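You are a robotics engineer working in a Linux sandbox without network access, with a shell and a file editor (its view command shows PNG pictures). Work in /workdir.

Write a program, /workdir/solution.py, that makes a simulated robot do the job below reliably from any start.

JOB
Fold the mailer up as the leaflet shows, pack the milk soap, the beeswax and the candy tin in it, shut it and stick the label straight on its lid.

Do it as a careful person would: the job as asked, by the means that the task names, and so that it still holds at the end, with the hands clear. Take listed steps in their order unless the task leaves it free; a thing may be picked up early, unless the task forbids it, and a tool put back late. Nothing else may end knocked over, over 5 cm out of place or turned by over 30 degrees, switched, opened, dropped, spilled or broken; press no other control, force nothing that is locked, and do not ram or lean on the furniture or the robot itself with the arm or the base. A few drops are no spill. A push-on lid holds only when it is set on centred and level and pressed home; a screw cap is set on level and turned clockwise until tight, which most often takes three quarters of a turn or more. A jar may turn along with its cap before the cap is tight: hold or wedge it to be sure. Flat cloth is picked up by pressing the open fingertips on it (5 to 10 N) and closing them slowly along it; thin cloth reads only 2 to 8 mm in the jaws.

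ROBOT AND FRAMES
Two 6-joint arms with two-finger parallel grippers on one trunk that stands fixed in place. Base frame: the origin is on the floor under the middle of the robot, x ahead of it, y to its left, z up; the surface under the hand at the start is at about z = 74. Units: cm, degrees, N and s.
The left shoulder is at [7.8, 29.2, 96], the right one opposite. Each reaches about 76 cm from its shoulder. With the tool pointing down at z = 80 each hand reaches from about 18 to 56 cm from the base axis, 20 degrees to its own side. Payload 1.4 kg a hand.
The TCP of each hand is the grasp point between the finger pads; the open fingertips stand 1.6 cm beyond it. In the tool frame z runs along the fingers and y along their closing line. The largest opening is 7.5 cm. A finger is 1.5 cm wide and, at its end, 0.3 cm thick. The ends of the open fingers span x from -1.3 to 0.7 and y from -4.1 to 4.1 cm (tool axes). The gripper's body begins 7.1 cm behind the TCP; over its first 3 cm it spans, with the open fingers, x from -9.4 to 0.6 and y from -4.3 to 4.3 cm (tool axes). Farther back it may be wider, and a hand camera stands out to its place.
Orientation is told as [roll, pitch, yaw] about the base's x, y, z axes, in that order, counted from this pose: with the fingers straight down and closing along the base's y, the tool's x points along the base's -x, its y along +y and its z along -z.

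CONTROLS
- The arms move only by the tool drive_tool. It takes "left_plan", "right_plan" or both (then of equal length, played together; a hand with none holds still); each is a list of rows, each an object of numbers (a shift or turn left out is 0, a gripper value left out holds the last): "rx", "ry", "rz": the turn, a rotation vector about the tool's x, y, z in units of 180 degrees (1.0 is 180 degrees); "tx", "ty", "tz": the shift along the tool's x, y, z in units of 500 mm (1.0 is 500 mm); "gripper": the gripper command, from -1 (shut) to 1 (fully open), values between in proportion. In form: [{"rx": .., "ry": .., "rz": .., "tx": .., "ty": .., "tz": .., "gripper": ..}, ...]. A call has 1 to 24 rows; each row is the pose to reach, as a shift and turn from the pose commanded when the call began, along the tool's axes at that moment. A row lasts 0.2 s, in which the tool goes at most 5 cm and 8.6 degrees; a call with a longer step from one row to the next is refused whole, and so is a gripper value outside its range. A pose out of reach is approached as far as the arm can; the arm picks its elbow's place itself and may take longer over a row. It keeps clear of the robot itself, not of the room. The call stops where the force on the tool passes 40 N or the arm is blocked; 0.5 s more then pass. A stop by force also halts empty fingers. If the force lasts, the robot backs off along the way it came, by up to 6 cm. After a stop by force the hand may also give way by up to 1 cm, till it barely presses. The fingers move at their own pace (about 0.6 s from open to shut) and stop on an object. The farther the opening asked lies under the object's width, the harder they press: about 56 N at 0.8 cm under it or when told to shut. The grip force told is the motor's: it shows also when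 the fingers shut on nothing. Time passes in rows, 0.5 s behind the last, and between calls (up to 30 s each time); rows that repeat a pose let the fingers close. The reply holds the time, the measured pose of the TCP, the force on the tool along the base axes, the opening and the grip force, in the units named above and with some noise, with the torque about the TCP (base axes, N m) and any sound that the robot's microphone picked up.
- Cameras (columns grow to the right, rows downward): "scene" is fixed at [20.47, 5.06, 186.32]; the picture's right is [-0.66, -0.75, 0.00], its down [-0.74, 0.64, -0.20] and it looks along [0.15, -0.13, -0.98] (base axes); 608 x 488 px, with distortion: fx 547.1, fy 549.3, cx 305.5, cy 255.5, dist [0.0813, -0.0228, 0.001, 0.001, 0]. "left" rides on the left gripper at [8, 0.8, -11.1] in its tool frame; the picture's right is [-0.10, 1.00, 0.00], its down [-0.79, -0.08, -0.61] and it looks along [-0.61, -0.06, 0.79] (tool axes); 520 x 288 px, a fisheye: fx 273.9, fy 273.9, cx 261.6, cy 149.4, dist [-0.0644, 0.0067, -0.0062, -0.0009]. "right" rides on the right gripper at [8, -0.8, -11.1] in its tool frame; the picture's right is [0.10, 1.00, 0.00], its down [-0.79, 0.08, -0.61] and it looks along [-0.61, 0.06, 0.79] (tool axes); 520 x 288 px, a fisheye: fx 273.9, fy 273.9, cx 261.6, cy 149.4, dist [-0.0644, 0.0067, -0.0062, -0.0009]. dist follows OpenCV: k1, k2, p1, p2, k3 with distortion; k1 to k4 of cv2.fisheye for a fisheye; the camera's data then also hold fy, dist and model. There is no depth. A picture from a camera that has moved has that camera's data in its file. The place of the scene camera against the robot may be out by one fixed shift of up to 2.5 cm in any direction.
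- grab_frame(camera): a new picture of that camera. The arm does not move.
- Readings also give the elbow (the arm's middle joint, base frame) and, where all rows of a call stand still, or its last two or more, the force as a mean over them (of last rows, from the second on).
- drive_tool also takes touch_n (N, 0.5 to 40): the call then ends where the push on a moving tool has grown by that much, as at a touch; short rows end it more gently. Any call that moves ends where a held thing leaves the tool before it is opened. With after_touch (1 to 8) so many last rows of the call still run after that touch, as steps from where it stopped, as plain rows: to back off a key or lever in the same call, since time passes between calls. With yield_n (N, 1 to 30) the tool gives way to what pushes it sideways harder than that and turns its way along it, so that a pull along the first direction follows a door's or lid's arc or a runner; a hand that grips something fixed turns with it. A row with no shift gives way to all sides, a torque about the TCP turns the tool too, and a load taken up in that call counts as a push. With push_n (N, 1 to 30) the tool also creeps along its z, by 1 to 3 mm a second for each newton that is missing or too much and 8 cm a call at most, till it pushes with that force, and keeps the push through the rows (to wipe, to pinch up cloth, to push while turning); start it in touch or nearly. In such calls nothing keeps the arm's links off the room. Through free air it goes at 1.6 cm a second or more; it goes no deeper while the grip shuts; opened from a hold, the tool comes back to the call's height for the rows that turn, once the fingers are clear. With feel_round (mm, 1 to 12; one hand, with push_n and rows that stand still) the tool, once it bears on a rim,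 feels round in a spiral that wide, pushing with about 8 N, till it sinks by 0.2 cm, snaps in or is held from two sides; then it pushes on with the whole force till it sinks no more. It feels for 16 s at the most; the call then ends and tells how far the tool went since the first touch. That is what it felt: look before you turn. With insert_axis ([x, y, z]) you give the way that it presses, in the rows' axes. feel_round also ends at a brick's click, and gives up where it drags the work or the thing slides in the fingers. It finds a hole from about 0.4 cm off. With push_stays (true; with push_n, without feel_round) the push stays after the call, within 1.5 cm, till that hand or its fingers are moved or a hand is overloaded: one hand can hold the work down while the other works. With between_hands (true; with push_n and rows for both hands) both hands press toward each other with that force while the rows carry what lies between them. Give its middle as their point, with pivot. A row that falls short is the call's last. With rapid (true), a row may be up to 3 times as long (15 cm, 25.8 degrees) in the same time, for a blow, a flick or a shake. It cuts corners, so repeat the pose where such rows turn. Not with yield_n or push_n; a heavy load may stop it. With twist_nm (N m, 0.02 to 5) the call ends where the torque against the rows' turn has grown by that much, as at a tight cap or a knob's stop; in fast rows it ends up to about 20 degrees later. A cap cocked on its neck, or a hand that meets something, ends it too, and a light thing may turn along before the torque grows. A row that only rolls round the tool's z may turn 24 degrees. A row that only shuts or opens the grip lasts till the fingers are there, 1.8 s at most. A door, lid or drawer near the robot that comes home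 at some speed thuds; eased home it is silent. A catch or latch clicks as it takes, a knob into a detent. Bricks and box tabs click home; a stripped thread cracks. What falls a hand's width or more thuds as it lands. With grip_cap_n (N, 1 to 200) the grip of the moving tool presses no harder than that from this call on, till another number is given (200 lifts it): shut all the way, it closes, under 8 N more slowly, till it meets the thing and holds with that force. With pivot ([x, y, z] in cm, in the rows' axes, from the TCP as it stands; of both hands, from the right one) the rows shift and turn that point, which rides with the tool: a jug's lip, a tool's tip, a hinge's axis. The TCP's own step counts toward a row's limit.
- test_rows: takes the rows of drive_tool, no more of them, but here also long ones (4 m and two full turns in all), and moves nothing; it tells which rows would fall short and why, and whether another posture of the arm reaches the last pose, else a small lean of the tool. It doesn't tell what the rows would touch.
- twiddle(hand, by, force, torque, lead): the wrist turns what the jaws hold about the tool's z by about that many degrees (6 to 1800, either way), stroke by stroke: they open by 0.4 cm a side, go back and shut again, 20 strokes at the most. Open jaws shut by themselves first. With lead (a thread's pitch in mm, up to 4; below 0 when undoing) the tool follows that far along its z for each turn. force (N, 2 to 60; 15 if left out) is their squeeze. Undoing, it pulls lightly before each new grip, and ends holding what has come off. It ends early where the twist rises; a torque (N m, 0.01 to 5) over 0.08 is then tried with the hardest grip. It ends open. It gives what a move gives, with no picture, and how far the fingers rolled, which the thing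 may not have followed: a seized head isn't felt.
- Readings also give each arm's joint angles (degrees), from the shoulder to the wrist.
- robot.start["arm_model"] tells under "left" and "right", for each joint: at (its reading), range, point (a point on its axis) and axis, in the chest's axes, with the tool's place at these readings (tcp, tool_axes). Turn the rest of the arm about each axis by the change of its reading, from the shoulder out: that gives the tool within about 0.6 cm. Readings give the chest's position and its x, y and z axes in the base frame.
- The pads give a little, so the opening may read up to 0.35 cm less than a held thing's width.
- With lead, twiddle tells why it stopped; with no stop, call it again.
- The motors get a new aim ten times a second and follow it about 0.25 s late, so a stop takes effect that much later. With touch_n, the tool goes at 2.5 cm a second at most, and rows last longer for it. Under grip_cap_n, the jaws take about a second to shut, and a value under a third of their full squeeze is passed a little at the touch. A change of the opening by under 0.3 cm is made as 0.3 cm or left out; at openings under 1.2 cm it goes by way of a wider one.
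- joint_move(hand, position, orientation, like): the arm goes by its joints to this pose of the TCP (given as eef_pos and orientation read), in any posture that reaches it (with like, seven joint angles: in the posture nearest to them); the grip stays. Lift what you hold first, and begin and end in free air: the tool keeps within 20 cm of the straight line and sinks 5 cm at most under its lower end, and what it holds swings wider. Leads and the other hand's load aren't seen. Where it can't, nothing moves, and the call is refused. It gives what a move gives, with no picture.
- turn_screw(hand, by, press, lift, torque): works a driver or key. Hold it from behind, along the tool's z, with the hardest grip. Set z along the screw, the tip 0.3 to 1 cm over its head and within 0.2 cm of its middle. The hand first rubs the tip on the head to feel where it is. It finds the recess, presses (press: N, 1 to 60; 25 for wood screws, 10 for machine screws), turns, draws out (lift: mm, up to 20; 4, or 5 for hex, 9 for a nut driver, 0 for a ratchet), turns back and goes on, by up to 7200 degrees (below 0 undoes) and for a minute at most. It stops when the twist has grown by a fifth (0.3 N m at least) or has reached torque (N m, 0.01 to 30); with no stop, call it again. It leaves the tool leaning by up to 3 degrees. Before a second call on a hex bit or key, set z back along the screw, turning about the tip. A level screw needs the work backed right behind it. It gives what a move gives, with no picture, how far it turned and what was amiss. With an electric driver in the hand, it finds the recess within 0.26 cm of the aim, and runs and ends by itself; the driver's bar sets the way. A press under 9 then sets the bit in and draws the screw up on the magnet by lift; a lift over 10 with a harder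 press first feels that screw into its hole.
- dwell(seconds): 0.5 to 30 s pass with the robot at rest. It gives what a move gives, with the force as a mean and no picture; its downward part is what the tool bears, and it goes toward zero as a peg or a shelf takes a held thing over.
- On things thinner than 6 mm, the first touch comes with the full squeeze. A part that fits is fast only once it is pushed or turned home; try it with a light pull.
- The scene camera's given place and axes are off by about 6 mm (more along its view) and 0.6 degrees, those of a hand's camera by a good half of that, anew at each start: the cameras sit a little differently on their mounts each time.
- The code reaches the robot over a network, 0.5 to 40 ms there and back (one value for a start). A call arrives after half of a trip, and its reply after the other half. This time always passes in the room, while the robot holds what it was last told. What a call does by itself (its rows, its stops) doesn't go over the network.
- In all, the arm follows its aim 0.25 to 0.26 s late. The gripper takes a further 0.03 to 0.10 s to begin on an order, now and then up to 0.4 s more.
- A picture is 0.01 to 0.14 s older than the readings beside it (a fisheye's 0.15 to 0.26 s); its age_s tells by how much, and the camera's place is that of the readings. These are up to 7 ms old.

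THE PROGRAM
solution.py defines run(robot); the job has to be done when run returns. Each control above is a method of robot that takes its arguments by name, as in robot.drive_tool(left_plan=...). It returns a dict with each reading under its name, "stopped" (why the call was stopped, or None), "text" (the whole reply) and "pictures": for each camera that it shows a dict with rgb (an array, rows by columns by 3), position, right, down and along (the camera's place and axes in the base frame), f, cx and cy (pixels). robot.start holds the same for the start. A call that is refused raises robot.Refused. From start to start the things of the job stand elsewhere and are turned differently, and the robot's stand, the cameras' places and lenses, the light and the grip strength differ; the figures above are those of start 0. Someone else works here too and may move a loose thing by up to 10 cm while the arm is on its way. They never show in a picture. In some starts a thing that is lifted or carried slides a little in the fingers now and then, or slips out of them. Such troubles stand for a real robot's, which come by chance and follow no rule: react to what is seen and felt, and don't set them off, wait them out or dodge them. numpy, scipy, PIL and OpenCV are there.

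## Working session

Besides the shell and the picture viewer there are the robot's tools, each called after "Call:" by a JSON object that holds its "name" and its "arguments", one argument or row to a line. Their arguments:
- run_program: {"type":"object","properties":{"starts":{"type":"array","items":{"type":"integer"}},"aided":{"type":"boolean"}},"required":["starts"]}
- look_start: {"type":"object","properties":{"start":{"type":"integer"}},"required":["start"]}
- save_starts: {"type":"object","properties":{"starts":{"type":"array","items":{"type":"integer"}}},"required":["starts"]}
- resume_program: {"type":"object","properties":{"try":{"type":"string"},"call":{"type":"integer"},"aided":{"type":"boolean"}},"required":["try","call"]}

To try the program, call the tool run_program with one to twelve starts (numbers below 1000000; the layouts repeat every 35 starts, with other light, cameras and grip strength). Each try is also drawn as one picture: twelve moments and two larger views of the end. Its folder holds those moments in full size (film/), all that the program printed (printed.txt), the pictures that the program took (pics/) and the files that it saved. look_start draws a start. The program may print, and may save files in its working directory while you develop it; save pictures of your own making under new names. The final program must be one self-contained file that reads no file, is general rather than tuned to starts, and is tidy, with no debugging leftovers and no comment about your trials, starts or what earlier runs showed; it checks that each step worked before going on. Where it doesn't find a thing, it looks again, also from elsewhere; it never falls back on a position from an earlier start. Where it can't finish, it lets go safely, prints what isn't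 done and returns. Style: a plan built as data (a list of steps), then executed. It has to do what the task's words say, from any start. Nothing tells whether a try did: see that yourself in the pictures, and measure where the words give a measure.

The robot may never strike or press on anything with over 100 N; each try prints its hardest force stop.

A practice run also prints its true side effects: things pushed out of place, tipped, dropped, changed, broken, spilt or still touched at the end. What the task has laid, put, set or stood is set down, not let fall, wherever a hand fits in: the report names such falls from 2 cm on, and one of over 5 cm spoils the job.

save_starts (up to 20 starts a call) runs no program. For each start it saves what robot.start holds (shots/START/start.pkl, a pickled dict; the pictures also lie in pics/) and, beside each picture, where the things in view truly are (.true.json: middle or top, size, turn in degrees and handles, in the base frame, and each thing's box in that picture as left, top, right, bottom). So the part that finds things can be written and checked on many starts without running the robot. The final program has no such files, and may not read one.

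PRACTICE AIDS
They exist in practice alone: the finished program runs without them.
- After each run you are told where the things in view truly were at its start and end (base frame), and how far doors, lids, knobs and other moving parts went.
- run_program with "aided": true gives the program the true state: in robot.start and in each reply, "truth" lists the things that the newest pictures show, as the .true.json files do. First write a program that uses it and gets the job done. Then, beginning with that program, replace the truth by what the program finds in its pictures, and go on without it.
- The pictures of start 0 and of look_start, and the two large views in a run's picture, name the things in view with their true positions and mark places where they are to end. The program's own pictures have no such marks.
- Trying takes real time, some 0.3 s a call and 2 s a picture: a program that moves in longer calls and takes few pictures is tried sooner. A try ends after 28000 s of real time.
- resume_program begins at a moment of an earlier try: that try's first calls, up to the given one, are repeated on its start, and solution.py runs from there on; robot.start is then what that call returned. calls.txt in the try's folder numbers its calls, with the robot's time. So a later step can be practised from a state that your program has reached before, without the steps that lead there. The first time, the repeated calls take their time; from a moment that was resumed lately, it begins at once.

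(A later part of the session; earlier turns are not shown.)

```bash
cd /workdir; cat src/10_base.py src/20_arm.py src/30_mailer.py
```

```text
"""Fold a roll-end mailer, pack it, shut it and label it with two arms.

The job is the list PLAN at the end of this file. Each step has an action and a check. An action
builds a script (a list of moves, mostly in the mailer's frame), rehearses it against a model of
the arms and the room, and plays it. Units are cm, degrees and N. In the mailer's frame x points
from the front wall to the lid, y to the left and z up from the table.
"""
from collections import Counter, namedtuple
from functools import partial
from itertools import product

import cv2
import numpy as np
from scipy import ndimage, sparse
from scipy.sparse.csgraph import dijkstra
from scipy.spatial import KDTree
from scipy.spatial.transform import Rotation

HANDS = ('left', 'right')
SIGN = {'left': 1, 'right': -1}
OTHER = {'left': 'right', 'right': 'left'}
TABLE = 74.0
X, Y, UP = np.eye(3)
ZERO = np.zeros(3)
LEVEL = np.diag([-1.0, 1.0, -1.0])


class Trouble(Exception):
    """Something did not go as planned: back off, look again and retry."""


# ---------------------------------------------------------------- geometry

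def cos_sin(angle):
    return np.cos(np.radians(angle)), np.sin(np.radians(angle))


def heading(angle):
    c, s = cos_sin(angle)
    return np.stack([c, s, 0 * c], -1)


def bearing(vector):
    return np.degrees(np.arctan2(vector[..., 1], vector[..., 0]))


def wrap(angle, period=360):
    return (angle + period / 2) % period - period / 2


def dot(a, b):
    return np.einsum('...i,...i->...', a, b)


def norm(vector):
    return np.sqrt(dot(vector, vector))


def unit(vector):
    vector = np.asarray(vector, float)
    return vector / (norm(vector)[..., None] + 1e-12)


def apply(matrix, vector):
    return np.einsum('...ij,...j->...i', matrix, vector)


def rot(vector):
    """Rotation matrices of rotation vectors."""
    vector = np.radians(vector)
    matrices = Rotation.from_rotvec(vector.reshape(-1, 3)).as_matrix()
    return matrices.reshape(*vector.shape, 3)


def turn_between(a, b):
    """The rotation vector, in the axes a, that takes them to the axes b."""
    return np.degrees(Rotation.from_matrix(np.swapaxes(a, -1, -2) @ b).as_rotvec())


def frame(site):
    """Axes and origin of a site (x, y, angle) on the table."""
    site = np.asarray(site, float)
    return rot(site[..., 2:] * UP), site * [1, 1, 0] + TABLE * UP


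def at_site(site, points):
    axes, origin = frame(site)
    return points @ np.swapaxes(axes, -1, -2) + origin[..., None, :]


def segment_distance(a, b):
    u, v = a[..., 1, :] - a[..., 0, :], b[..., 1, :] - b[..., 0, :]
    w = a[..., 0, :] - b[..., 0, :]
    uu, vv, uv, uw, vw = dot(u, u) + 1e-9, dot(v, v) + 1e-9, dot(u, v), dot(u, w), dot(v, w)
    s = np.clip((uv * vw - uw * vv) / (uu * vv - uv * uv + 1e-9), 0, 1)
    t = np.clip((uv * s + vw) / vv, 0, 1)
    s = np.clip((uv * t - uw) / uu, 0, 1)
    return norm(w + u * s[..., None] - v * t[..., None])


def fit(residual, prior, scale=np.inf, start=None, rounds=6):
    """Robust Gauss-Newton with a zero-mean prior; gives the solution and its information."""
    prior = np.asarray(prior, float)
    x = np.zeros(len(prior)) if start is None else np.array(start, float)
    for _ in range(rounds):
        r = residual(x)
        jacobian = np.stack([(residual(x + d) - r) / 1e-3 for d in 1e-3 * np.eye(len(x))], 1)
        weighted = jacobian.T / (1 + (r / scale) ** 2)
        information = weighted @ jacobian + np.diag(prior ** -2)
        x = x - np.linalg.solve(information, weighted @ r + x / prior ** 2)
    return x, information


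def climb(score, x, steps, levels=4):
    """Pattern search for a maximum, halving the steps at each level."""
    x, steps = np.array(x, float), np.diag(np.array(steps, float))
    best = score(x)
    for _ in range(levels):
        improved = True
        while improved:
            improved = False
            for step in np.r_[steps, -steps]:
                value = score(x + step)
                if value > best:
                    x, best, improved = x + step, value, True
        steps /= 2
    return x, best


# ---------------------------------------------------------------- arms

# A contact point to reach with the tool's axes, the opening, the push to exert there and the
# point's offset from the middle of the fingertips. With a leading dimension it is a track.
Goal = namedtuple('Goal', 'point axes width force offset')
Posture = namedtuple('Posture', 'tip axes pivots spindles')

FINGERTIP = 1.6
WRIST_TO_TIP = np.array([4.4, 0, 16.63 + FINGERTIP])
SHOULDER_OFFSET, UPPER_ARM, FOREARM, FOREARM_KINK, WRIST = 2.0, 26.4, 25.22, 13.76, 7.4
JOINT_RANGE = np.array([[-148, -88, 2, -88, 2, -118], [173, 118, 175, 88, 178, 118]])
JOINT_STIFFNESS = np.array([80, 80, 80, 10, 10, 10])
JOINT_FRICTION = np.array([0.3, 0.6, 0.35, 0.3, 0.4, 0.35])

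# Capsules (end, end, radius) round one finger and round the rest of the hand, in tool axes.
FINGER_HULL = [([0, 0.1, -0.4], [0, 1.6, -7.6], 0.45), ([0, 0.1, -0.4], [-5.8, 0.8, -5.4], 0.45),
               ([-5.8, 0.8, -5.4], [-8.7, 1.2, -7.1], 0.6), ([-8.3, 1, -7.9], [0, 1, -7.9], 1.0)]
HAND_HULL = [([-4.45, 0, -12.1], [-4.45, 0, -15.6], 3.0),
             ([-8, -3.3, -10.1], [-8, 3.3, -10.1], 1.2), ([-1, -3.3, -10.1], [-1, 3.3, -10.1], 1.2),
             ([0, 0, -13.6], [8, 0.8, -14.1], 1.0), ([8.7, 0.8, -13.6], [8.7, 0.8, -13.5], 2.0),
             ([-4.45, 0, -18.2], [-4.45, 0, -17.2], 3.0)]
HULL_RADIUS = np.array([c[2] for c in 2 * FINGER_HULL + HAND_HULL] + [3.2, 2.8, 2.7])
FINGER_ENDS = np.array([c[:2] for c in FINGER_HULL])
TOOL_ENDS = np.r_[FINGER_ENDS, FINGER_ENDS * [1, -1, 1], [c[:2] for c in HAND_HULL]]
TOOL_SPREAD = np.r_[4 * [0.5], 4 * [-0.5], 6 * [0]][:, None, None] * Y
PAST_FINGERS = slice(8, None)


class Arm:
    """Kinematics of one arm. Its readings are off by `error`, which is found by calibration:
    six joint offsets, a shift and two tilts of the shoulder, and the camera's seat."""

    def __init__(self, hand):
        self.sign = SIGN[hand]
        self.shoulder = np.array([6.0, 30.0 * self.sign, 96.0])
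        self.error = np.zeros(17)
        self.seat, self.seat_axes = ZERO, np.eye(3)

    def nominal(self, q):
        """The posture at the joint readings q as the robot itself reckons it."""
        q = np.moveaxis(np.asarray(q, float), -1, 0)
        out = heading(-self.sign * q[0])
        across = np.cross(UP, out)

        def link(angle):
            c, s = cos_sin(angle[..., None])
            return s * out + c * UP

        pitch = q[1] + q[2] + q[3]
        shoulder = self.shoulder + SHOULDER_OFFSET * out
        elbow = shoulder + UPPER_ARM * link(q[1])
        knuckle = elbow + FOREARM * link(q[1] + q[2] - FOREARM_KINK)
        wrist = knuckle + WRIST * link(pitch)
        hinge = link(pitch - 90)
        c, s = cos_sin(q[4][..., None] - 90)
        z = c * link(pitch) + self.sign * s * across
        c, s = cos_sin(self.sign * q[5][..., None])
        x = -c * hinge + s * np.cross(z, hinge)
        axes = np.stack([x, np.cross(z, x), z], -1)
        pivots = np.stack([self.shoulder + 0 * out, shoulder, elbow, knuckle, wrist, wrist], -2)
        spindles = np.stack([-self.sign * UP + 0 * out, across, across, across,
                             self.sign * hinge, -self.sign * z], -2)
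        return Posture(wrist + axes @ WRIST_TO_TIP, axes, pivots, spindles)

    def nominal_joints(self, tip, axes):
        """Joint readings for a pose, and by how much it lies within the arm's reach."""
        z = axes[..., 2]
        wrist = tip - axes @ WRIST_TO_TIP - self.shoulder
        out = heading(bearing(wrist))
        pitch = np.degrees(np.arctan2(dot(z, out), z[..., 2])) % 360
        yaw = np.degrees(np.arcsin(np.clip(self.sign * dot(z, np.cross(UP, out)), -1, 1)))
        c, s = cos_sin(pitch)
        hinge = s[..., None] * UP - c[..., None] * out
        roll = np.arctan2(dot(axes[..., 0], np.cross(z, hinge)), -dot(axes[..., 0], hinge))
        far, high = dot(wrist, out) - SHOULDER_OFFSET - WRIST * s, wrist[..., 2] - WRIST * c
        span = np.hypot(far, high)
        cosine = (span ** 2 - UPPER_ARM ** 2 - FOREARM ** 2) / (2 * UPPER_ARM * FOREARM)
        bend = np.arccos(np.clip(cosine, -1, 1))
        lift = np.degrees(np.arctan2(far, high) - np.arctan2(FOREARM * np.sin(bend),
                                                             UPPER_ARM + FOREARM * np.cos(bend)))
        elbow = np.degrees(bend) + FOREARM_KINK
        q = [-self.sign * bearing(wrist), lift, elbow, pitch - lift - elbow, yaw + 90,
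             self.sign * np.degrees(roll)]
        return np.stack(q, -1), UPPER_ARM + FOREARM - span

    def posture(self, q, error=None):
        """The true posture at the joint readings q."""
        error = self.error if error is None else error
        tip, axes, pivots, spindles = self.nominal(q + error[:6])
        tilt = rot(np.r_[error[9:11], 0])
        shift = self.shoulder + error[6:9] - tilt @ self.shoulder
        return Posture(tip @ tilt.T + shift, tilt @ axes, pivots @ tilt.T + shift,
                       spindles @ tilt.T)

    def camera(self, q, error=None):
        """The true place and axes of the hand's camera."""
        error = self.error if error is None else error
        tip, axes = self.posture(q, error)[:2]
        return tip + axes @ (self.seat + error[11:14]), axes @ rot(error[14:]) @ self.seat_axes

    def camera_joints(self, position, axes):
        """The joint readings behind the pose that the robot gives for the camera."""
        axes = axes @ self.seat_axes.T
        return self.nominal_joints(position - axes @ self.seat, axes)[0]

    def joints(self, goal):
        """Joint readings at which the hand truly meets the goal, and the reach to spare."""
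        tilt = rot(np.r_[self.error[9:11], 0])
        tip = goal.point - apply(goal.axes, goal.offset) - self.error[6:9] - self.shoulder
        q, reach = self.nominal_joints(tip @ tilt + self.shoulder, tilt.T @ goal.axes)
        return q - self.error[:6], reach

    def preload(self, q, goal):
        """How far beyond q the soft joints must be sent to exert the goal's force."""
        _, _, pivots, spindles = self.posture(q)
        levers = np.cross(spindles, goal.point[..., None, :] - pivots) / 100
        return np.degrees(dot(levers, goal.force[..., None, :]) / JOINT_STIFFNESS)

    def parked(self, swing, width=0.0):
        """A goal high above the table, swung out to the arm's own side."""
        out = heading(self.sign * swing)
        return Goal(self.shoulder + 22 * out + 3 * UP, rot(self.sign * swing * UP) @ LEVEL, width,
                    ZERO, ZERO)

    def hull(self, posture, width):
        """The ends of the capsules round the hand, wrist and forearm."""
        tip, axes, pivots, spindles = posture
        local = TOOL_ENDS + TOOL_SPREAD * np.asarray(width, float)[..., None, None, None]
        tool = np.einsum('...ij,...kej->...kei', axes, local * [1, self.sign, 1])
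        elbow, knuckle, wrist = (pivots[..., k, :] for k in (2, 3, 4))
        across, hinge = spindles[..., 3, :], self.sign * spindles[..., 4, :]
        links = [(wrist + 2 * hinge, wrist + 7 * hinge),
                 (knuckle - 2.5 * across, knuckle + 2.5 * across), (elbow, knuckle)]
        links = np.stack([np.stack(ends, -2) for ends in links], -3)
        return np.concatenate([tool + tip[..., None, None, :], links], -3)


def hull_points(hull, count):
    along = np.linspace(0, 1, count)[:, None]
    return hull[..., :1, :] + along * (hull[..., 1:, :] - hull[..., :1, :])


def hull_gap(a, b):
    distance = segment_distance(a[..., :, None, :, :], b[..., None, :, :, :])
    return (distance - HULL_RADIUS[:, None] - HULL_RADIUS).min((-1, -2))


def joint_slack(q):
    return np.minimum(q - JOINT_RANGE[0], JOINT_RANGE[1] - q).min(-1)


# ---------------------------------------------------------------- the things

CARD = 0.28
WALL_X, WALL_Y, EAR_Y, LID_HINGE, TUCK_HINGE, WING_Y = 5.65, 9.33, 9.0, 12.13, 23.12, 8.2
LID_TOP = 6.6
Panel = namedtuple('Panel', 'parent hinge axis outline')
Item = namedtuple('Item', 'length width height place')

# `place` is where along the mailer's y the item is set down and where it is then nudged to.
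ITEMS = {'milk soap': Item(7.2, 4.6, 2.0, (-3.2, -4.8)),
         'beeswax': Item(7.8, 3.0, 1.7, (3.6, 5.6)),
         'candy tin': Item(4.9, 4.9, 1.8, (0.8, 0.8))}
LABEL_SIZE = (9.0, 6.0)
FEEDER_SIZE, FEEDER_BEHIND_LABEL = np.array([12.0, 12.0, 7.5]), 3.8


def cut_panels():
    """The panels of the flat blank, each hinged on its parent."""
    def mirrored(half):
        return half + [(x, -y) for x, y in half[::-1]]

    base = mirrored([(WALL_X, WALL_Y), (-WALL_X, WALL_Y)])
    panels = {
        'base': Panel(None, (0, 0), (0, 0), base),
        'front': Panel('base', (-WALL_X, 0), (0, 1), mirrored(
            [(-WALL_X, 9.1), (-12.1, 9.1), (-12.1, 1.1), (-11.2, 0.5)])),
        'back': Panel('base', (WALL_X, 0), (0, -1), mirrored([(LID_HINGE, 9.1), (WALL_X, 9.1)])),
        'lid': Panel('back', (LID_HINGE, 0), (0, -1), mirrored(
            [(TUCK_HINGE, WING_Y), (LID_HINGE, 8.3)])),
        'tuck': Panel('lid', (TUCK_HINGE, 0), (0, -1), mirrored(
            [(29, 5.8), (28.85, 6.55), (28.45, 7.2), (27.8, 7.6), (27, 7.75), (TUCK_HINGE, 7.75)]))}
    ear = [(5.95, EAR_Y), (11.8, EAR_Y), (11.8, 11.9), (10.45, 14.3), (6.3, 14.3), (5.95, 13.95)]
    wing = [(12.45, WING_Y), (22.4, WING_Y), (20.5, 13.85), (17.2, 13.85), (15.6, 13),
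            (14.2, 11.75), (13, 10.1)]
    inner = [(5.35, 16.52), (5.15, 22.8), (4.15, 22.8), (4.1, 23.05), (1.9, 23.05), (1.85, 22.8)]
    for side, s in SIGN.items():
        def across(half):
            return half + [(-x, y) for x, y in half[::-1]]

        for name, parent, outline in (
                ('front ear', 'front', [(-x, y) for x, y in ear]), ('back ear', 'back', ear),
                ('outer', 'base', across([(5.75, WALL_Y), (5.75, 15.83)])),
                ('top', side + ' outer', across([(5.35, 15.83), (5.35, 16.52)])),
                ('inner', side + ' top', across(inner)), ('wing', 'lid', wing)):
            panels[f'{side} {name}'] = Panel(parent, (0, s * outline[0][1]), (s, 0),
                                             [(x, s * y) for x, y in outline])
    return panels


PANELS = cut_panels()
HINGES = np.array([(*panel.hinge, 0) for panel in PANELS.values()], float)
HINGE_AXES = np.array([(*panel.axis, 0) for panel in PANELS.values()], float)


def fold_panels(angles):
    """Each panel's turn and shift from the flat blank when the creases stand at these angles."""
    turns = rot(HINGE_AXES * [[angles.get(name, 0.0)] for name in PANELS])
    placed = {None: (np.eye(3), UP * CARD / 2)}
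    for (name, panel), turn, hinge in zip(PANELS.items(), turns, HINGES):
        axes, shift = placed[panel.parent]
        placed[name] = axes @ turn, shift + axes @ (hinge - turn @ hinge)
    return placed


def on_panel(name, angles, x, y, z=0.0):
    axes, shift = fold_panels(angles)[name]
    return axes @ [x, y, z] + shift


def trace_outline(outline, spacing):
    """Points along a closed outline, with its direction there and whether they are corners."""
    corners = np.c_[outline, np.zeros(len(outline))]
    points, tangents, starts = [], [], []
    for a, b in zip(corners, np.roll(corners, -1, 0)):
        count = max(1, round(norm(b - a) / spacing))
        points += list(np.linspace(a, b, count, endpoint=False))
        tangents += count * [unit(b - a)]
        starts += [True] + (count - 1) * [False]
    return np.array(points), np.array(tangents), np.array(starts)


def surface_points(angles, spacing=2.0):
    """Points along the rims and across the faces of the mailer."""
    placed, points = fold_panels(angles), []
    for name, panel in PANELS.items():
        rim = trace_outline(panel.outline, spacing)[0]
        face = np.r_[rim, (2 * rim + rim.mean(0)) / 3, (rim[::2] + 2 * rim.mean(0)) / 3]
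        points.append(face @ placed[name][0].T + placed[name][1])
    return np.concatenate(points)


def side_folded(side):
    return {f'{side} {name}': 90 for name in ('front ear', 'back ear', 'outer', 'top', 'inner')}


# The creases' angles at each stage of the leaflet.
FLAT = {}
WALLS_UP = {'front': 85, 'back': 83}
RIGHT_ROLLED = {'front': 90, 'back': 88, **side_folded('right')}
OPEN_BOX = {**RIGHT_ROLLED, 'back': 90, **side_folded('left')}
SHUT_BOX = {**OPEN_BOX, 'lid': 90, 'tuck': 90, 'left wing': 90, 'right wing': 90}
```

```bash
cd /workdir; cat src/40_scripts.py
```

```text
# ---------------------------------------------------------------- scripts

# The entries of a script:
Move = namedtuple('Move', 'goals step turn hold options')   # straight through the hands' goals
Travel = namedtuple('Travel', 'hand goal')                  # by a free path; no goal: to rest
Scoop = namedtuple('Scoop', 'hand ahead moves undo')        # repeated till the edge is caught
Wait = namedtuple('Wait', 'seconds')
Folded = namedtuple('Folded', 'angles')                     # where the creases should now stand
Glance = namedtuple('Glance', '')                           # the mailer must not have moved
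Holding = namedtuple('Holding', 'hand least most')          # the opening must lie in this range

# One hand's hold on the mailer while the other works: the scripts to take it, to bear down on
# it and to leave it.
Hold = namedtuple('Hold', 'hand take bear leave')


def both(goals, step=4.0, turn=6.5, hold=0, **options):
    return Move(goals, step, turn, hold, options)


def move(hand, *goals, **how):
    return both({hand: list(goals)}, **how)


def shifted(goal, shift):
    return goal._replace(point=goal.point + shift)


def pushing(goal, force):
    return goal._replace(force=np.array(force, float))


def placed_goal(site, goal):
    """A goal given in the frame of a site, in the room's frame."""
    axes, origin = frame(site)
    return goal._replace(point=apply(axes, goal.point) + origin, axes=axes @ goal.axes,
                         force=apply(axes, goal.force))


def pointing(point, along, camera_side, width=0.0, force=ZERO):
    z = unit(along)
    x = unit(camera_side - dot(camera_side, z)[..., None] * z)
    axes = np.stack([x, np.cross(z, x), z], -1)
    return Goal(np.array(point, float), axes, width, np.array(force, float), ZERO)


def leaning(point, toward, tilt, width=0.0, force=ZERO):
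    """Fingers down and tilted so that they point toward a bearing, the camera trailing."""
    c, s = cos_sin(np.asarray(tilt, float)[..., None])
    return pointing(point, s * heading(toward) - c * UP, -heading(toward), width, force)


def stance(origin, ahead, near):
    """Goals for a hand that works along `ahead` (u), with its camera on the `near` side (v).
    `tilt` lays the hand back against u and `lean` toward v; `finger` picks the leading (1) or
    trailing (-1) pad as the contact and `corner` a point along its end."""
    origin, basis = np.array([*origin, 0.0]), np.c_[ahead, near, UP]
    handedness = round(np.linalg.det(basis))
    upright = np.array([[0, 1, 0], [1, 0, 0], [0, 0, -1.0]])

    def goal(u, v, z, tilt=0, lean=0, yaw=0, spin=0, width=0.0, force=ZERO, finger=0, corner=0):
        axes = rot(yaw * UP) @ rot(-tilt * Y) @ rot(-lean * X) @ rot(spin * UP) @ upright
        return Goal(origin + basis @ [u, v, z], basis @ axes * [1, handedness, 1], width,
                    basis @ force, np.array([corner, finger * width / 2 * handedness, 0]))
    return goal


def side_stance(hand, y=WALL_Y):
    return stance((0, SIGN[hand] * y), -SIGN[hand] * Y, -X)


def press(hand, goal, force, height):
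    """Come down on a point from a height and bear on it."""
    return [move(hand, shifted(goal, UP * height), shifted(goal, UP)),
            move(hand, goal, pushing(goal, force), step=0.4)]


def scoop(hand, at, length, v):
    """Get a finger under a flat panel whose edge lies at u = -length: its pad lifts the edge by
    friction, and the hand then rolls back about a corner of the pad till the edge slides up it."""
    def pad(u, z, force=ZERO, pose=(7, 0, 10)):
        return at(u - length, v - 0.7, z, *pose, width=3.8, force=force, finger=-1, corner=-0.7)

    down, push = (0, 0, -4), (5, 0, 0.3)
    moves = [move(hand, pad(-1.2, 3), pad(-1.2, 1.2)),
             move(hand, pad(-1.2, 0), pad(-1.2, 0, down), pad(0.1, 0, down), pad(0.1, 0, (5, 0, -4)),
                  pad(0.1, 0, push), pad(0.2, 1.3, push), step=0.4),
             move(hand, pad(0.2, 1.3, push, (15, 20, 10)), pad(0.2, 1.3, push, (38, 23, -2)), turn=5),
             move(hand, at(1.5 - length, v, 1.2, 48, 10, width=3.8, finger=-1), step=0.6)]
    undo = move(hand, pad(-1.5, 1.5, pose=(40, 10, 0)), pad(-2, 3))
    return [Travel(hand, pad(-1.2, 4)), Scoop(hand, pad(1, 0).point - pad(0, 0).point, moves, undo)]


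def arc(at, v, radius, tilts, **pose):
    """Goals behind a wall that is hinged at u = 0 and stands at some angle."""
    def goal(angle, push=0.0):
        c, s = cos_sin(angle)
        return at(-radius * c - 0.45 * s, v, radius * s - 0.45 * c + CARD / 2,
                  np.interp(angle, *tilts), force=(push * s, 0, push * c), **pose)
    return goal


def swing(hand, behind, start, end, push):
    angles = np.linspace(start, end, 9)[1:]
    return move(hand, behind(start), *[behind(a, push) for a in angles], step=1.2, hold=2)


def ease_off(hand, behind, start, end):
    return move(hand, *[behind(a) for a in np.linspace(start, end, 6)], step=2)


def crease(hand, behind, start):
    """Fold a wall far over and hold it there, so that it springs back to about upright."""
    return [swing(hand, behind, start, 131, 5.5),
            move(hand, behind(140, 10.5), behind(148, 13), step=1.2, hold=2), Wait(6),
            ease_off(hand, behind, 148, 75)]


# Notches in the left half of the flat blank's outline that take a fingertip: x, y and the way out.
FRONT_NOTCH, BACK_NOTCH = (-6.3, 14.8, 135), (6.3, 14.8, 45)
WING_NOTCH, TUCK_NOTCH = (12.5, 10.8, 75), (23.4, 8.3, 50)
NOTCH_PAIRS = [(np.multiply(a, [1, side, side]), np.multiply(b, [1, -side, -side]))
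               for a, b in ((BACK_NOTCH, FRONT_NOTCH), (WING_NOTCH, FRONT_NOTCH),
                            (TUCK_NOTCH, FRONT_NOTCH), (FRONT_NOTCH, BACK_NOTCH),
                            (FRONT_NOTCH, WING_NOTCH), (FRONT_NOTCH, TUCK_NOTCH),
                            (WING_NOTCH, WING_NOTCH)) for side in (1, -1)]


def in_notches(arms, notches, spin, site, out=0.0, z=0.0, squeeze=2.5, down=3.0):
    """In the room's frame: the left and the right fingertip in two notches of the blank. The
    fingers tilt no more than the reach demands, lest they dig in when they push outward."""
    points = at_site(site, np.array([(x, y, z) + out * heading(way) for x, y, way in notches]))
    points, goals = np.moveaxis(points, -2, 0), {}
    for hand, point, opposite in zip(HANDS, points, points[::-1]):
        away = point - arms[hand].shoulder
        tilt = np.clip(2.3 * (norm(away[..., :2]) - 44), 4, 36)
        goal = leaning(point + 0.011 * (tilt[..., None] - 12) * UP, bearing(away), tilt, 0.0,
                       squeeze * unit(opposite - point) - down * UP)
        goals[hand] = goal._replace(axes=goal.axes @ rot(SIGN[hand] * spin * UP))
    return goals


def slide_blank(grip, sites):
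    """Take the flat blank through the sites between two fingertips that slide on the table."""
    def through(*poses, **how):
        goals = [grip(*pose) for pose in poses]
        return both({hand: [goal[hand] for goal in goals] for hand in HANDS}, **how)

    first, last = sites[0], sites[-1]
    sliding = through(*[(site,) for site in sites[1:]], step=1.5, hold=1)
    for hand, goals in sliding.goals.items():
        ways = unit(np.diff([goal.point for goal in [grip(first)[hand], *goals]], axis=0))
        goals[:] = [pushing(goal, goal.force + 1.8 * way) for goal, way in zip(goals, ways)]
    return [*[Travel(*pair) for pair in grip(first, 2, 5, 0, 0).items()], Glance(),
            through((first, 2, 1.2, 0, 0)),
            through((first, 2, 0, 0, 0), (first, 2, 0, 0, 3), (first, 0, 0, 4, 3), step=0.5), sliding,
            through((last, 0, 0, 0, 3), (last, 0.6, 0, 0, 0), (last, 1.1, 2, 0, 0), step=1),
            through((last, 1.1, 6, 0, 0))]


# For the front and back walls the mailer lies across the robot, its lid to the left.
AT_FRONT, AT_BACK = stance((-WALL_X, 0), X, Y), stance((WALL_X, 0), -X, Y)
FROM_FRONT, FROM_BACK = stance((0, 0), X, Y), stance((0, 0), -X, Y)


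def lift_front_wall():
    far = FROM_BACK(-10, 3, CARD, 30, spin=90, width=7.5)
    near = FROM_BACK(-1, 3, CARD, 35, spin=90, width=7.5)
    behind = arc(AT_FRONT, 3, 4.9, ([0, 60], [48, 42]), width=3.8, finger=-1)
    return [Travel('left', shifted(far, 4 * UP)), Glance(), *press('left', far, (-2, 0, -16), 4),
            *scoop('right', AT_FRONT, 6.45, 3),
            move('left', far, shifted(far, 2 * UP), step=1), *press('left', near, (-2, 0, -22), 2),
            swing('right', behind, 15, 58, 5), ease_off('right', behind, 58, 20),
            move('right', *[AT_FRONT(u, 3, z, 48, width=3.8, finger=-1)
                            for u, z in ((-9, 2), (-10, 6))]),
            move('left', near, shifted(near, 5 * UP)), Folded({'front': 25})]


def base_hold():
    goal = FROM_FRONT(-2.5, 0, CARD, 54)
    out = [FROM_FRONT(u, 0, z, 54) for u, z in ((-2.5, 1), (-6, 6), (-14, 7))]
    return Hold('right', [Travel('right', shifted(goal, 6 * UP)), Glance()],
                press('right', goal, (1, 0, -22), 6), [move('right', goal, *out, step=2.5)])


def lift_back_wall():
    """Raise the back wall by the far end of the lid till a finger fits behind it."""
    def under_tuck(angle, push=0.0):
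        sag = min(1, angle / 20)
        x, _, z = on_panel('tuck', {'back': angle, 'lid': 14 * sag, 'tuck': 4 * sag}, 26.3, 0, -0.4)
        c, s = cos_sin(angle + 16)
        return AT_BACK(WALL_X - x, 0, z, np.interp(angle, [0, 100], [48, 30]), 22, width=4.5,
                       finger=-1, force=(push * s, 0, push * c))

    return [*scoop('left', AT_BACK, 23.35, 0),
            move('left', *[under_tuck(a, 1.3) for a in np.linspace(5, 110, 12)], step=2.5, hold=2),
            move('left', *[under_tuck(a) for a in np.linspace(95, 48, 4)],
                 AT_BACK(-20, 0, 21, 40, 25, width=4.5, finger=-1), AT_BACK(-22, 0, 12, 55, 25)),
            Folded({'back': 50})]


def fold_back_wall():
    behind = arc(AT_BACK, 0, 5.3, ([40, 90, 135, 160], [62, 50, 25, 15]), lean=15)
    return [Travel('left', AT_BACK(-15, 0, 7, 62, 20)), move('left', AT_BACK(-12, 0, 6, 62, 15)),
            *crease('left', behind, 32),
            move('left', AT_BACK(-9, 0, 6, 45, 15), AT_BACK(-16, 0, 12, 35, 15)),
            Folded({'back': 83})]


def fold_front_wall():
    inside = FROM_BACK(-2, 0, CARD, 1, 18)
    behind = arc(AT_FRONT, 0, 5.2, ([30, 130], [55, 48]))
    return [Travel('left', FROM_BACK(3, 1, 9, 3, 22)), Glance(),
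            move('left', FROM_BACK(3, 0, 3, 3, 18)), *press('left', inside, (-2, 0, -20), 2),
            Travel('right', AT_FRONT(-9, 0, 4, 55)), move('right', AT_FRONT(-8, 0, 1, 55)),
            *crease('right', behind, 12), move('right', AT_FRONT(-10, 0, 9, 45)),
            Folded({'front': 85}), move('left', inside, shifted(inside, 2 * UP),
                                        FROM_BACK(1, 1, 10, 3, 22))]


# From here on the mailer faces the robot, and one hand holds it by the front wall.
def wall_grip(hand, z=3.8, width=0.0):
    return stance((-WALL_X, 0), X, SIGN[hand] * Y)(0, 4, z, 0, 28, width=width)


def wall_hold(hand):
    grip = wall_grip(hand)
    take = [Travel(hand, wall_grip(hand, 10, 4)), Glance(), move(hand, wall_grip(hand, width=4)),
            move(hand, grip, hold=3, grip_cap_n=200), Holding(hand, 0.08, 0.8)]
    leave = [move(hand, grip), move(hand, wall_grip(hand, width=3), hold=2),
             move(hand, wall_grip(hand, 10, 3))]
    return Hold(hand, take, [move(hand, grip, pushing(grip, -18 * UP), step=0.5)], leave)


def by_front_wall(hand, sites, out=0.0):
    return {hand: placed_goal(sites, wall_grip(hand, 3.8 + 2 * out, out))}


def carry(hand, sites):
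    """In the room's frame: lift the front wall a little and take the mailer through the sites."""
    first, last = (placed_goal(site, wall_grip(hand)) for site in (sites[0], sites[-1]))
    lifted = [placed_goal(site, wall_grip(hand, 4.6)) for site in sites]
    return [move(hand, first, *lifted, last, step=1.5, turn=5)]


def fold_ears(hand):
    at, script = side_stance(hand, EAR_Y), []
    for k, name, poses in ((-1, 'back', ([56, 55, 45], [12, 30, 40], [0, -15, -22])),
                           (1, 'front', ([50, 50, 48], [0, 0, 10], [0, 0, 0]))):
        def behind(angle, push=0.0, radius=4.2):
            c, s = cos_sin(angle)
            normal = np.array([s, -k * c, 0])
            point = np.array([-radius * c, k * (5.75 - radius * s), 3.1]) - 0.6 * normal
            return at(*point, *[np.interp(angle, [0, 90, 155], p) for p in poses],
                      force=push * normal)

        script += [Travel(hand, at(-11, k * 11, 4, 48, 10 - 12 * k)), move(hand, behind(-62)),
                   move(hand, *[behind(a, 2.5) for a in np.linspace(-45, 155, 12)],
                        step=1.5, hold=12),
                   move(hand, behind(120), behind(75), behind(65, radius=7), step=2.5),
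                   Folded({f'{hand} {name} ear': 85})]
    return script


def right_back_wall(hand):
    """Folding the ears knocks the back wall outward; push it upright again by the lid's wing."""
    def behind(x, lean, u=-2.2, push=0.0):
        return side_stance(hand, EAR_Y)(u, -x, 11.5, 56, lean, force=(0, push, 0))

    return [Travel(hand, behind(14, 25, -7.5)), move(hand, behind(14, 25)),
            move(hand, behind(9, 10), behind(4.6, -2, push=2.4), step=1.5, hold=4),
            move(hand, behind(9, 10), behind(9, 10, -8)), Folded({'back': 87})]


def lift_side_wall(hand):
    at = side_stance(hand)
    behind = arc(at, 1, 10.5, ([0, 100], [48, 30]), lean=22, width=4.5, finger=-1)
    return [*scoop(hand, at, 13.47, 1.5), swing(hand, behind, 8, 100, 1.8),
            ease_off(hand, behind, 100, 35),
            move(hand, at(-13, 1, 8, 45, 22, width=4.5, finger=-1),
                 at(-17, 1, 7, 58, 22, width=3)), Folded({hand + ' outer': 45})]


def astride(hand, z, width=0.0, push=0.0, v=1.0):
    return side_stance(hand)(0.35, v, z, 0, 26, width=width, force=-push * UP)


def seat_tabs(hand):
    """Stroke down the doubled wall with a light pinch, so that its tabs enter their slots."""
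    return [move(hand, astride(hand, 1.2, 2), astride(hand, 3.6, 2), step=1.5, hold=1),
            move(hand, astride(hand, 3.6), hold=6, grip_cap_n=9),
            move(hand, astride(hand, 3.2, push=10), astride(hand, 1.4, push=12), step=0.4, hold=2)]


def leave_wall(hand):
    return [move(hand, astride(hand, 1.4), astride(hand, 1.4, 3), hold=2),
            move(hand, astride(hand, 10, 3, v=4), grip_cap_n=200)]


def roll_side_wall(hand):
    """The leading finger rolls the inner wall over while the trailing one backs the outer wall."""
    at = side_stance(hand)
    behind = arc(at, 1, 10.5, ([0, 100], [58, 58]), lean=22, width=3, finger=1)
    script = [Travel(hand, at(-15, 1, 7, 58, 22, width=3)),
              move(hand, at(-12, 1, 5, 58, 22, width=3, finger=1)),
              swing(hand, behind, 32, 90, 1.8)]
    for angle, tilt, width in ((25, 58, 7.4), (45, 54, 7.4), (70, 46, 7.4), (90, 38, 7.4),
                               (115, 28, 6.2), (135, 18, 4.8), (155, 8, 3.2)):
        c, s = cos_sin(angle)
        push = 3 * min(1, (180 - angle) / 60)
        goal = at(0.3 + 4.6 * s - 0.2 * c, 1, 6.6 + 4.6 * c, tilt, 26, width=width, finger=1,
                  force=(push * c, 0, -push * s))
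        script.append(move(hand, goal, step=1.2, hold=2))
    squeeze = [move(hand, astride(hand, 1.2, 4), step=0.8), move(hand, astride(hand, 1.2), hold=4)]
    return script + squeeze + 2 * seat_tabs(hand) + leave_wall(hand) + [Folded(side_folded(hand))]


def reseat_tabs(hand):
    return [Travel(hand, astride(hand, 10, 4, v=4)), move(hand, astride(hand, 2.4, 4), step=1.5),
            *seat_tabs(hand), *leave_wall(hand)]


def click_side_wall(hand):
    top = side_stance(hand)(0.35, 0.5, 6.9, 0, 8, spin=90)
    return [Travel(hand, shifted(top, 3 * UP)), Glance(), *press(hand, top, -14 * UP, 3),
            move(hand, pushing(top, -24 * UP), hold=3), move(hand, top, shifted(top, 3 * UP))]


def item_grip(item, lean, back=0.0):
    """In an item's frame: the open fingers on either side of it, or drawn back from there."""
    goal = leaning(0.8 * UP, 0, lean, item.width + 2.4)
    return shifted(goal, -back * goal.axes[:, 2])


def pick_up(item, lean, squeeze):
    shut = item_grip(item, lean)._replace(width=0.0)
    holding = Holding('left', item.width - 0.7, item.width + 0.5)
    return [move('left', item_grip(item, lean, 2.5)), move('left', item_grip(item, lean), step=0.8),
            move('left', shut, hold=6, grip_cap_n=squeeze), holding,
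            move('left', shifted(shut, 3 * UP), step=0.8), holding]


def set_down(item, lean):
    shut = item_grip(item, lean)._replace(width=0.0)
    return [Travel('left', shifted(shut, 3 * UP)), move('left', shut, step=0.7, hold=1),
            move('left', item_grip(item, lean), hold=3), move('left', item_grip(item, lean, 6))]


def rake(item, tilt, camera_side):
    """Reach over a far item, with x pointing away from the shoulder, and draw it nearer."""
    at = stance((0, 0), X, camera_side * Y)
    beyond = item.length / 2 + item.height * np.tan(np.radians(tilt)) + 0.5
    return [Travel('left', at(beyond - 2, 0, 5, tilt)),
            *press('left', at(beyond, 0, 0, tilt), -2 * UP, 3),
            move('left', at(beyond - 15, 0, 0, tilt, force=-2 * UP), step=1.5),
            move('left', at(beyond - 13, 0, 1, tilt), at(beyond - 13, 0, 6, tilt))]


def put_in(item, lean):
    hand, (y, nudged) = 'left', item.place

    def at(y, z, width=0.0, x=0.35):
        return leaning([x, y, z], 0, lean, width)

    script = [Travel(hand, at(15, 4.5, x=-3)), Glance(),
              move(hand, at(14.5, 9.6, x=-2), at(y, 9.6, x=-1), at(y, 8), step=3),
              move(hand, at(y, 3), step=1.5),
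              Holding(hand, item.width - 0.7, item.width + 0.5),
              move(hand, at(y, 1.05), step=0.6, hold=2),
              move(hand, at(y, 1, item.width + 0.7), hold=3),
              move(hand, at(y, 3.3, item.width + 0.7), step=1.2)]
    end = at(y, 9.5, item.width + 0.7, -1)
    if nudged != y:
        side, half = np.sign(y), item.width / 2
        beside, touching = y - side * (half + 1.5), nudged - side * (half + 0.35)
        end = at(beside, 9.5, x=-1)
        script += [move(hand, at(y, 3.4), at(beside, 3.4), hold=1),
                   move(hand, at(beside, 1.1), at(touching, 1.1), at(beside, 1.3), step=0.7)]
    return script + [move(hand, end)]


WING_SLANT = {'left': 37, 'right': 33}   # unlike, so that the wrists pass above one another


def wing_grip(hand, wing, lid, width=0.0, out=0.0, reach=3.9):
    axes, shift = fold_panels({'back': 89, 'lid': lid + 1, hand + ' wing': wing})[hand + ' wing']
    c, s = cos_sin(WING_SLANT[hand])
    along = np.array([-c, -SIGN[hand] * s, 0])
    point = np.array([LID_HINGE + 6.3, SIGN[hand] * (WING_Y + reach), 0]) - out * along
    return pointing(axes @ point + shift, axes @ along, axes @ [-s, SIGN[hand] * c, 0], width)


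def fold_wings():
    """Pinch both wings, twist them in and lower the lid by them till they are inside the walls."""
    def wings(*poses, **how):
        return both({hand: [wing_grip(hand, *pose) for pose in poses] for hand in HANDS}, **how)

    return [*[Travel(hand, wing_grip(hand, 0, -4, 3.5, reach=9.5)) for hand in HANDS], Glance(),
            wings((0, -4, 3.5), step=1.2), wings((0, -4), hold=3, grip_cap_n=200),
            *[Holding(hand, 0.08, 0.8) for hand in HANDS],
            wings((15, -4), (30, -4), (45, -2), turn=5, hold=1),
            wings((60, 1), (75, 5), (88, 10), (95, 16), turn=5, hold=1),
            wings((95, 24), (95, 30), turn=5, hold=1), wings((94, 36), (92, 42), turn=5, hold=1),
            Folded({'lid': 39, 'left wing': 90, 'right wing': 90})]


def leave_wing(hand):
    return [move(hand, wing_grip(hand, 92, 42, 1.4), hold=2),
            move(hand, wing_grip(hand, 92, 42, 1.4, 4.5), step=1.5)]


def straddle(lid, tuck, radius, push=0.0, lean=10, tilt=25, above=0.0, y=0.0, width=None):
    """The right hand astride the lid's front crease, its nearer pad on the tuck flap."""
    angles = {'back': 90, 'lid': lid, 'tuck': tuck}
    point = on_panel('tuck', angles, TUCK_HINGE + radius, y, -CARD / 2 - above)
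    if width is None and tuck <= 52:
        width = 6.0
    elif width is None:
        normal = np.array([np.cos(np.radians(lid)), 0, np.sin(np.radians(lid))])
        depth = normal @ (on_panel('lid', angles, 20, 0, -CARD / 2) - point)
        width = float(np.clip(depth / np.cos(np.radians(lid - lean)), 0, 7.5))
    c, s = cos_sin(lid + tuck)
    axes = rot(-lean * Y) @ rot(tilt * X) @ np.array([[0, -1, 0], [-1, 0, 0], [0, 0, -1.0]])
    return Goal(point, axes, width, -push * np.array([c, 0, s]), Y * width / 2)


def lid_stop(x, y, z, push=0.0, toward=35, pitch=27):
    """The left fingertip on the left wall, where it bars the wing and holds the box down."""
    c, s = cos_sin(pitch)
    return pointing([x, y, z], c * heading(-toward) - s * UP, heading(-90 - toward), 0.0,
                    -push * UP)


def fold_tuck():
    """The right hand keeps the lid down while the left one becomes its stop, then folds the flap."""
    def hover(above, y):
        return straddle(42, 0, 5, tilt=45, above=above, y=y, width=2)

    def folding(lid, tuck, radius, push):
        return straddle(lid, tuck, radius, push, np.interp(tuck, [80, 124], [10, 20]),
                        np.interp(tuck, [0, 60], [40, 25]))

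    script = [*leave_wing('right'),
              move('right', shifted(wing_grip('right', 92, 42, 1.4, 4.5), -8 * Y),
                   hover(2, -12), hover(2, -2)), move('right', hover(0.5, -2), step=1),
              *leave_wing('left'), move('left', lid_stop(-6, 12.5, 9.5, toward=40)),
              move('left', lid_stop(-5.6, 9, 8.2), lid_stop(-4.3, 7.2, 7.5),
                   lid_stop(-3.5, 6.9, 6.4), lid_stop(-3.5, 6.9, 6.4, 12), step=0.6),
              move('right', folding(42, 0, 5.1, 1), folding(46, 8, 5.1, 3.5), step=0.7, hold=1)]
    return script + [move('right', folding(46, *stage), step=0.7, hold=1) for stage in (
        (22, 5.1, 5.5), (36, 5.1, 6), (50, 5, 6.5), (65, 4.9, 6.5), (80, 4.7, 6), (95, 4.5, 5),
        (112, 4.2, 4))]


def shut_lid():
    """With flap and lid between the fingers, lower the flap into the box and press the lid home."""
    def lowering(lid, tuck, push):
        goal = straddle(lid, tuck, 4, lean=max(20, lid + tuck / 2 - 92))
        return pushing(goal, -push * UP)

    def on_lid(lid, width, lean, push):
        point = on_panel('lid', {'back': 90, 'lid': lid}, LID_HINGE + 8.2, 0, -CARD / 2)
        return Goal(point, straddle(lid, 0, 0, lean=lean).axes, width, -push * UP, -Y * width / 2)

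    lowered = [(50, 122), (55, 122), (60, 120), (64, 118)]
    pressed = [(65, 5.1, 18, 3), (68, 6, 8, 3.5), (74, 7.4, 0, 4), (82, 7.4, 0, 5), (90, 7.4, 0, 6),
               (90, 7.4, 0, 14)]
    return [move('right', lowering(46, 122, 2), hold=1),
            move('left', lid_stop(-3.6, 6.9, 6.4), lid_stop(-4.6, 7.6, 7.3),
                 lid_stop(-5.4, 9.8, 8.2), lid_stop(-4, 16, 10, 0, 30, 35), step=1),
            *[move('right', lowering(*stage, 3.5), step=0.6, hold=1) for stage in lowered],
            *[move('right', on_lid(*stage), step=0.6, hold=2) for stage in pressed],
            move('right', on_lid(90, 7.4, 0, 0), shifted(on_lid(90, 7.4, 0, 0), 4 * UP)),
            Folded(SHUT_BOX)]


def label_grip(x, z, pitch, camera_side, width=0.0, back=0.0):
    """Fingers above and below the near end of a label that lies along x."""
    c, s = cos_sin(pitch)
    along = c * X - s * UP
    return pointing(np.array([x, 0, z]) - back * along, along, camera_side * Y, width)


def peel_label(pitch, camera_side, pull):
    """In the frame of the label on its feeder."""
    def grip(x=0.0, z=0.0, width=0.0, back=0.0):
        return label_grip(x - 3, FEEDER_SIZE[2] + z, pitch, camera_side, width, back)

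    return [Travel('right', grip(0, 2, 3, 6)),
            move('right', grip(0, 0, 3, 3), grip(width=3), step=1, hold=1),
            move('right', grip(), hold=4, grip_cap_n=200),
            move('right', grip(-0.5, 0.5), grip(-1.5, 1), grip(-1.5 - 0.3 * pull, 2.5),
                 grip(-1.5 - pull, 5), grip(-1.5 - pull, 9), step=1)]


def dab(x, y, z=0.0, width=0.0):
    return leaning([x, y, LID_TOP + z], -90, 36, width)


def lay_label(pitch, camera_side):
    """Set the label's far end on the lid, lay it down, hold it there and slide the fingers off."""
    def grip(x, z, width=0.0):
        return label_grip(x, LID_TOP + z, pitch, camera_side, width)

    c, s = cos_sin(pitch + 7)
    x, z = 4.3 - 7.7 * c, 7.7 * s
    upward = np.array([np.sin(np.radians(pitch)), 0, np.cos(np.radians(pitch))])
    opened = shifted(grip(-2.9, 1, 1.3), 0.6 * upward)
    return [Travel('right', grip(x, z + 3)), Glance(),
            move('right', grip(x, z), grip(x, z - 1.2), grip(-2.4, 2.2), grip(-2.9, 1),
                 step=0.7, hold=1),
            Travel('left', dab(3, 0, 3)), *press('left', dab(3, 0), -6 * UP, 3),
            move('right', opened, hold=3), move('right', shifted(opened, -4.5 * X), step=0.6),
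            move('right', shifted(opened, 4 * UP - 6 * X)), Travel('right', None),
            move('left', dab(3, 0), dab(3, 0, 2))]


def press_label():
    script = [Travel('left', dab(2, 0, 2.5, 3.4))]
    for x, y in product((2, -2), (-2.2, 0, 2.2)):
        on, over = dab(x, y, 0, 3.4), dab(x, y, 1.3, 3.4)
        script.append(move('left', over, on, pushing(on, -10 * UP), on, over, step=0.8))
    return script + [move('left', dab(-2, 2.2, 4, 3.4))]
```

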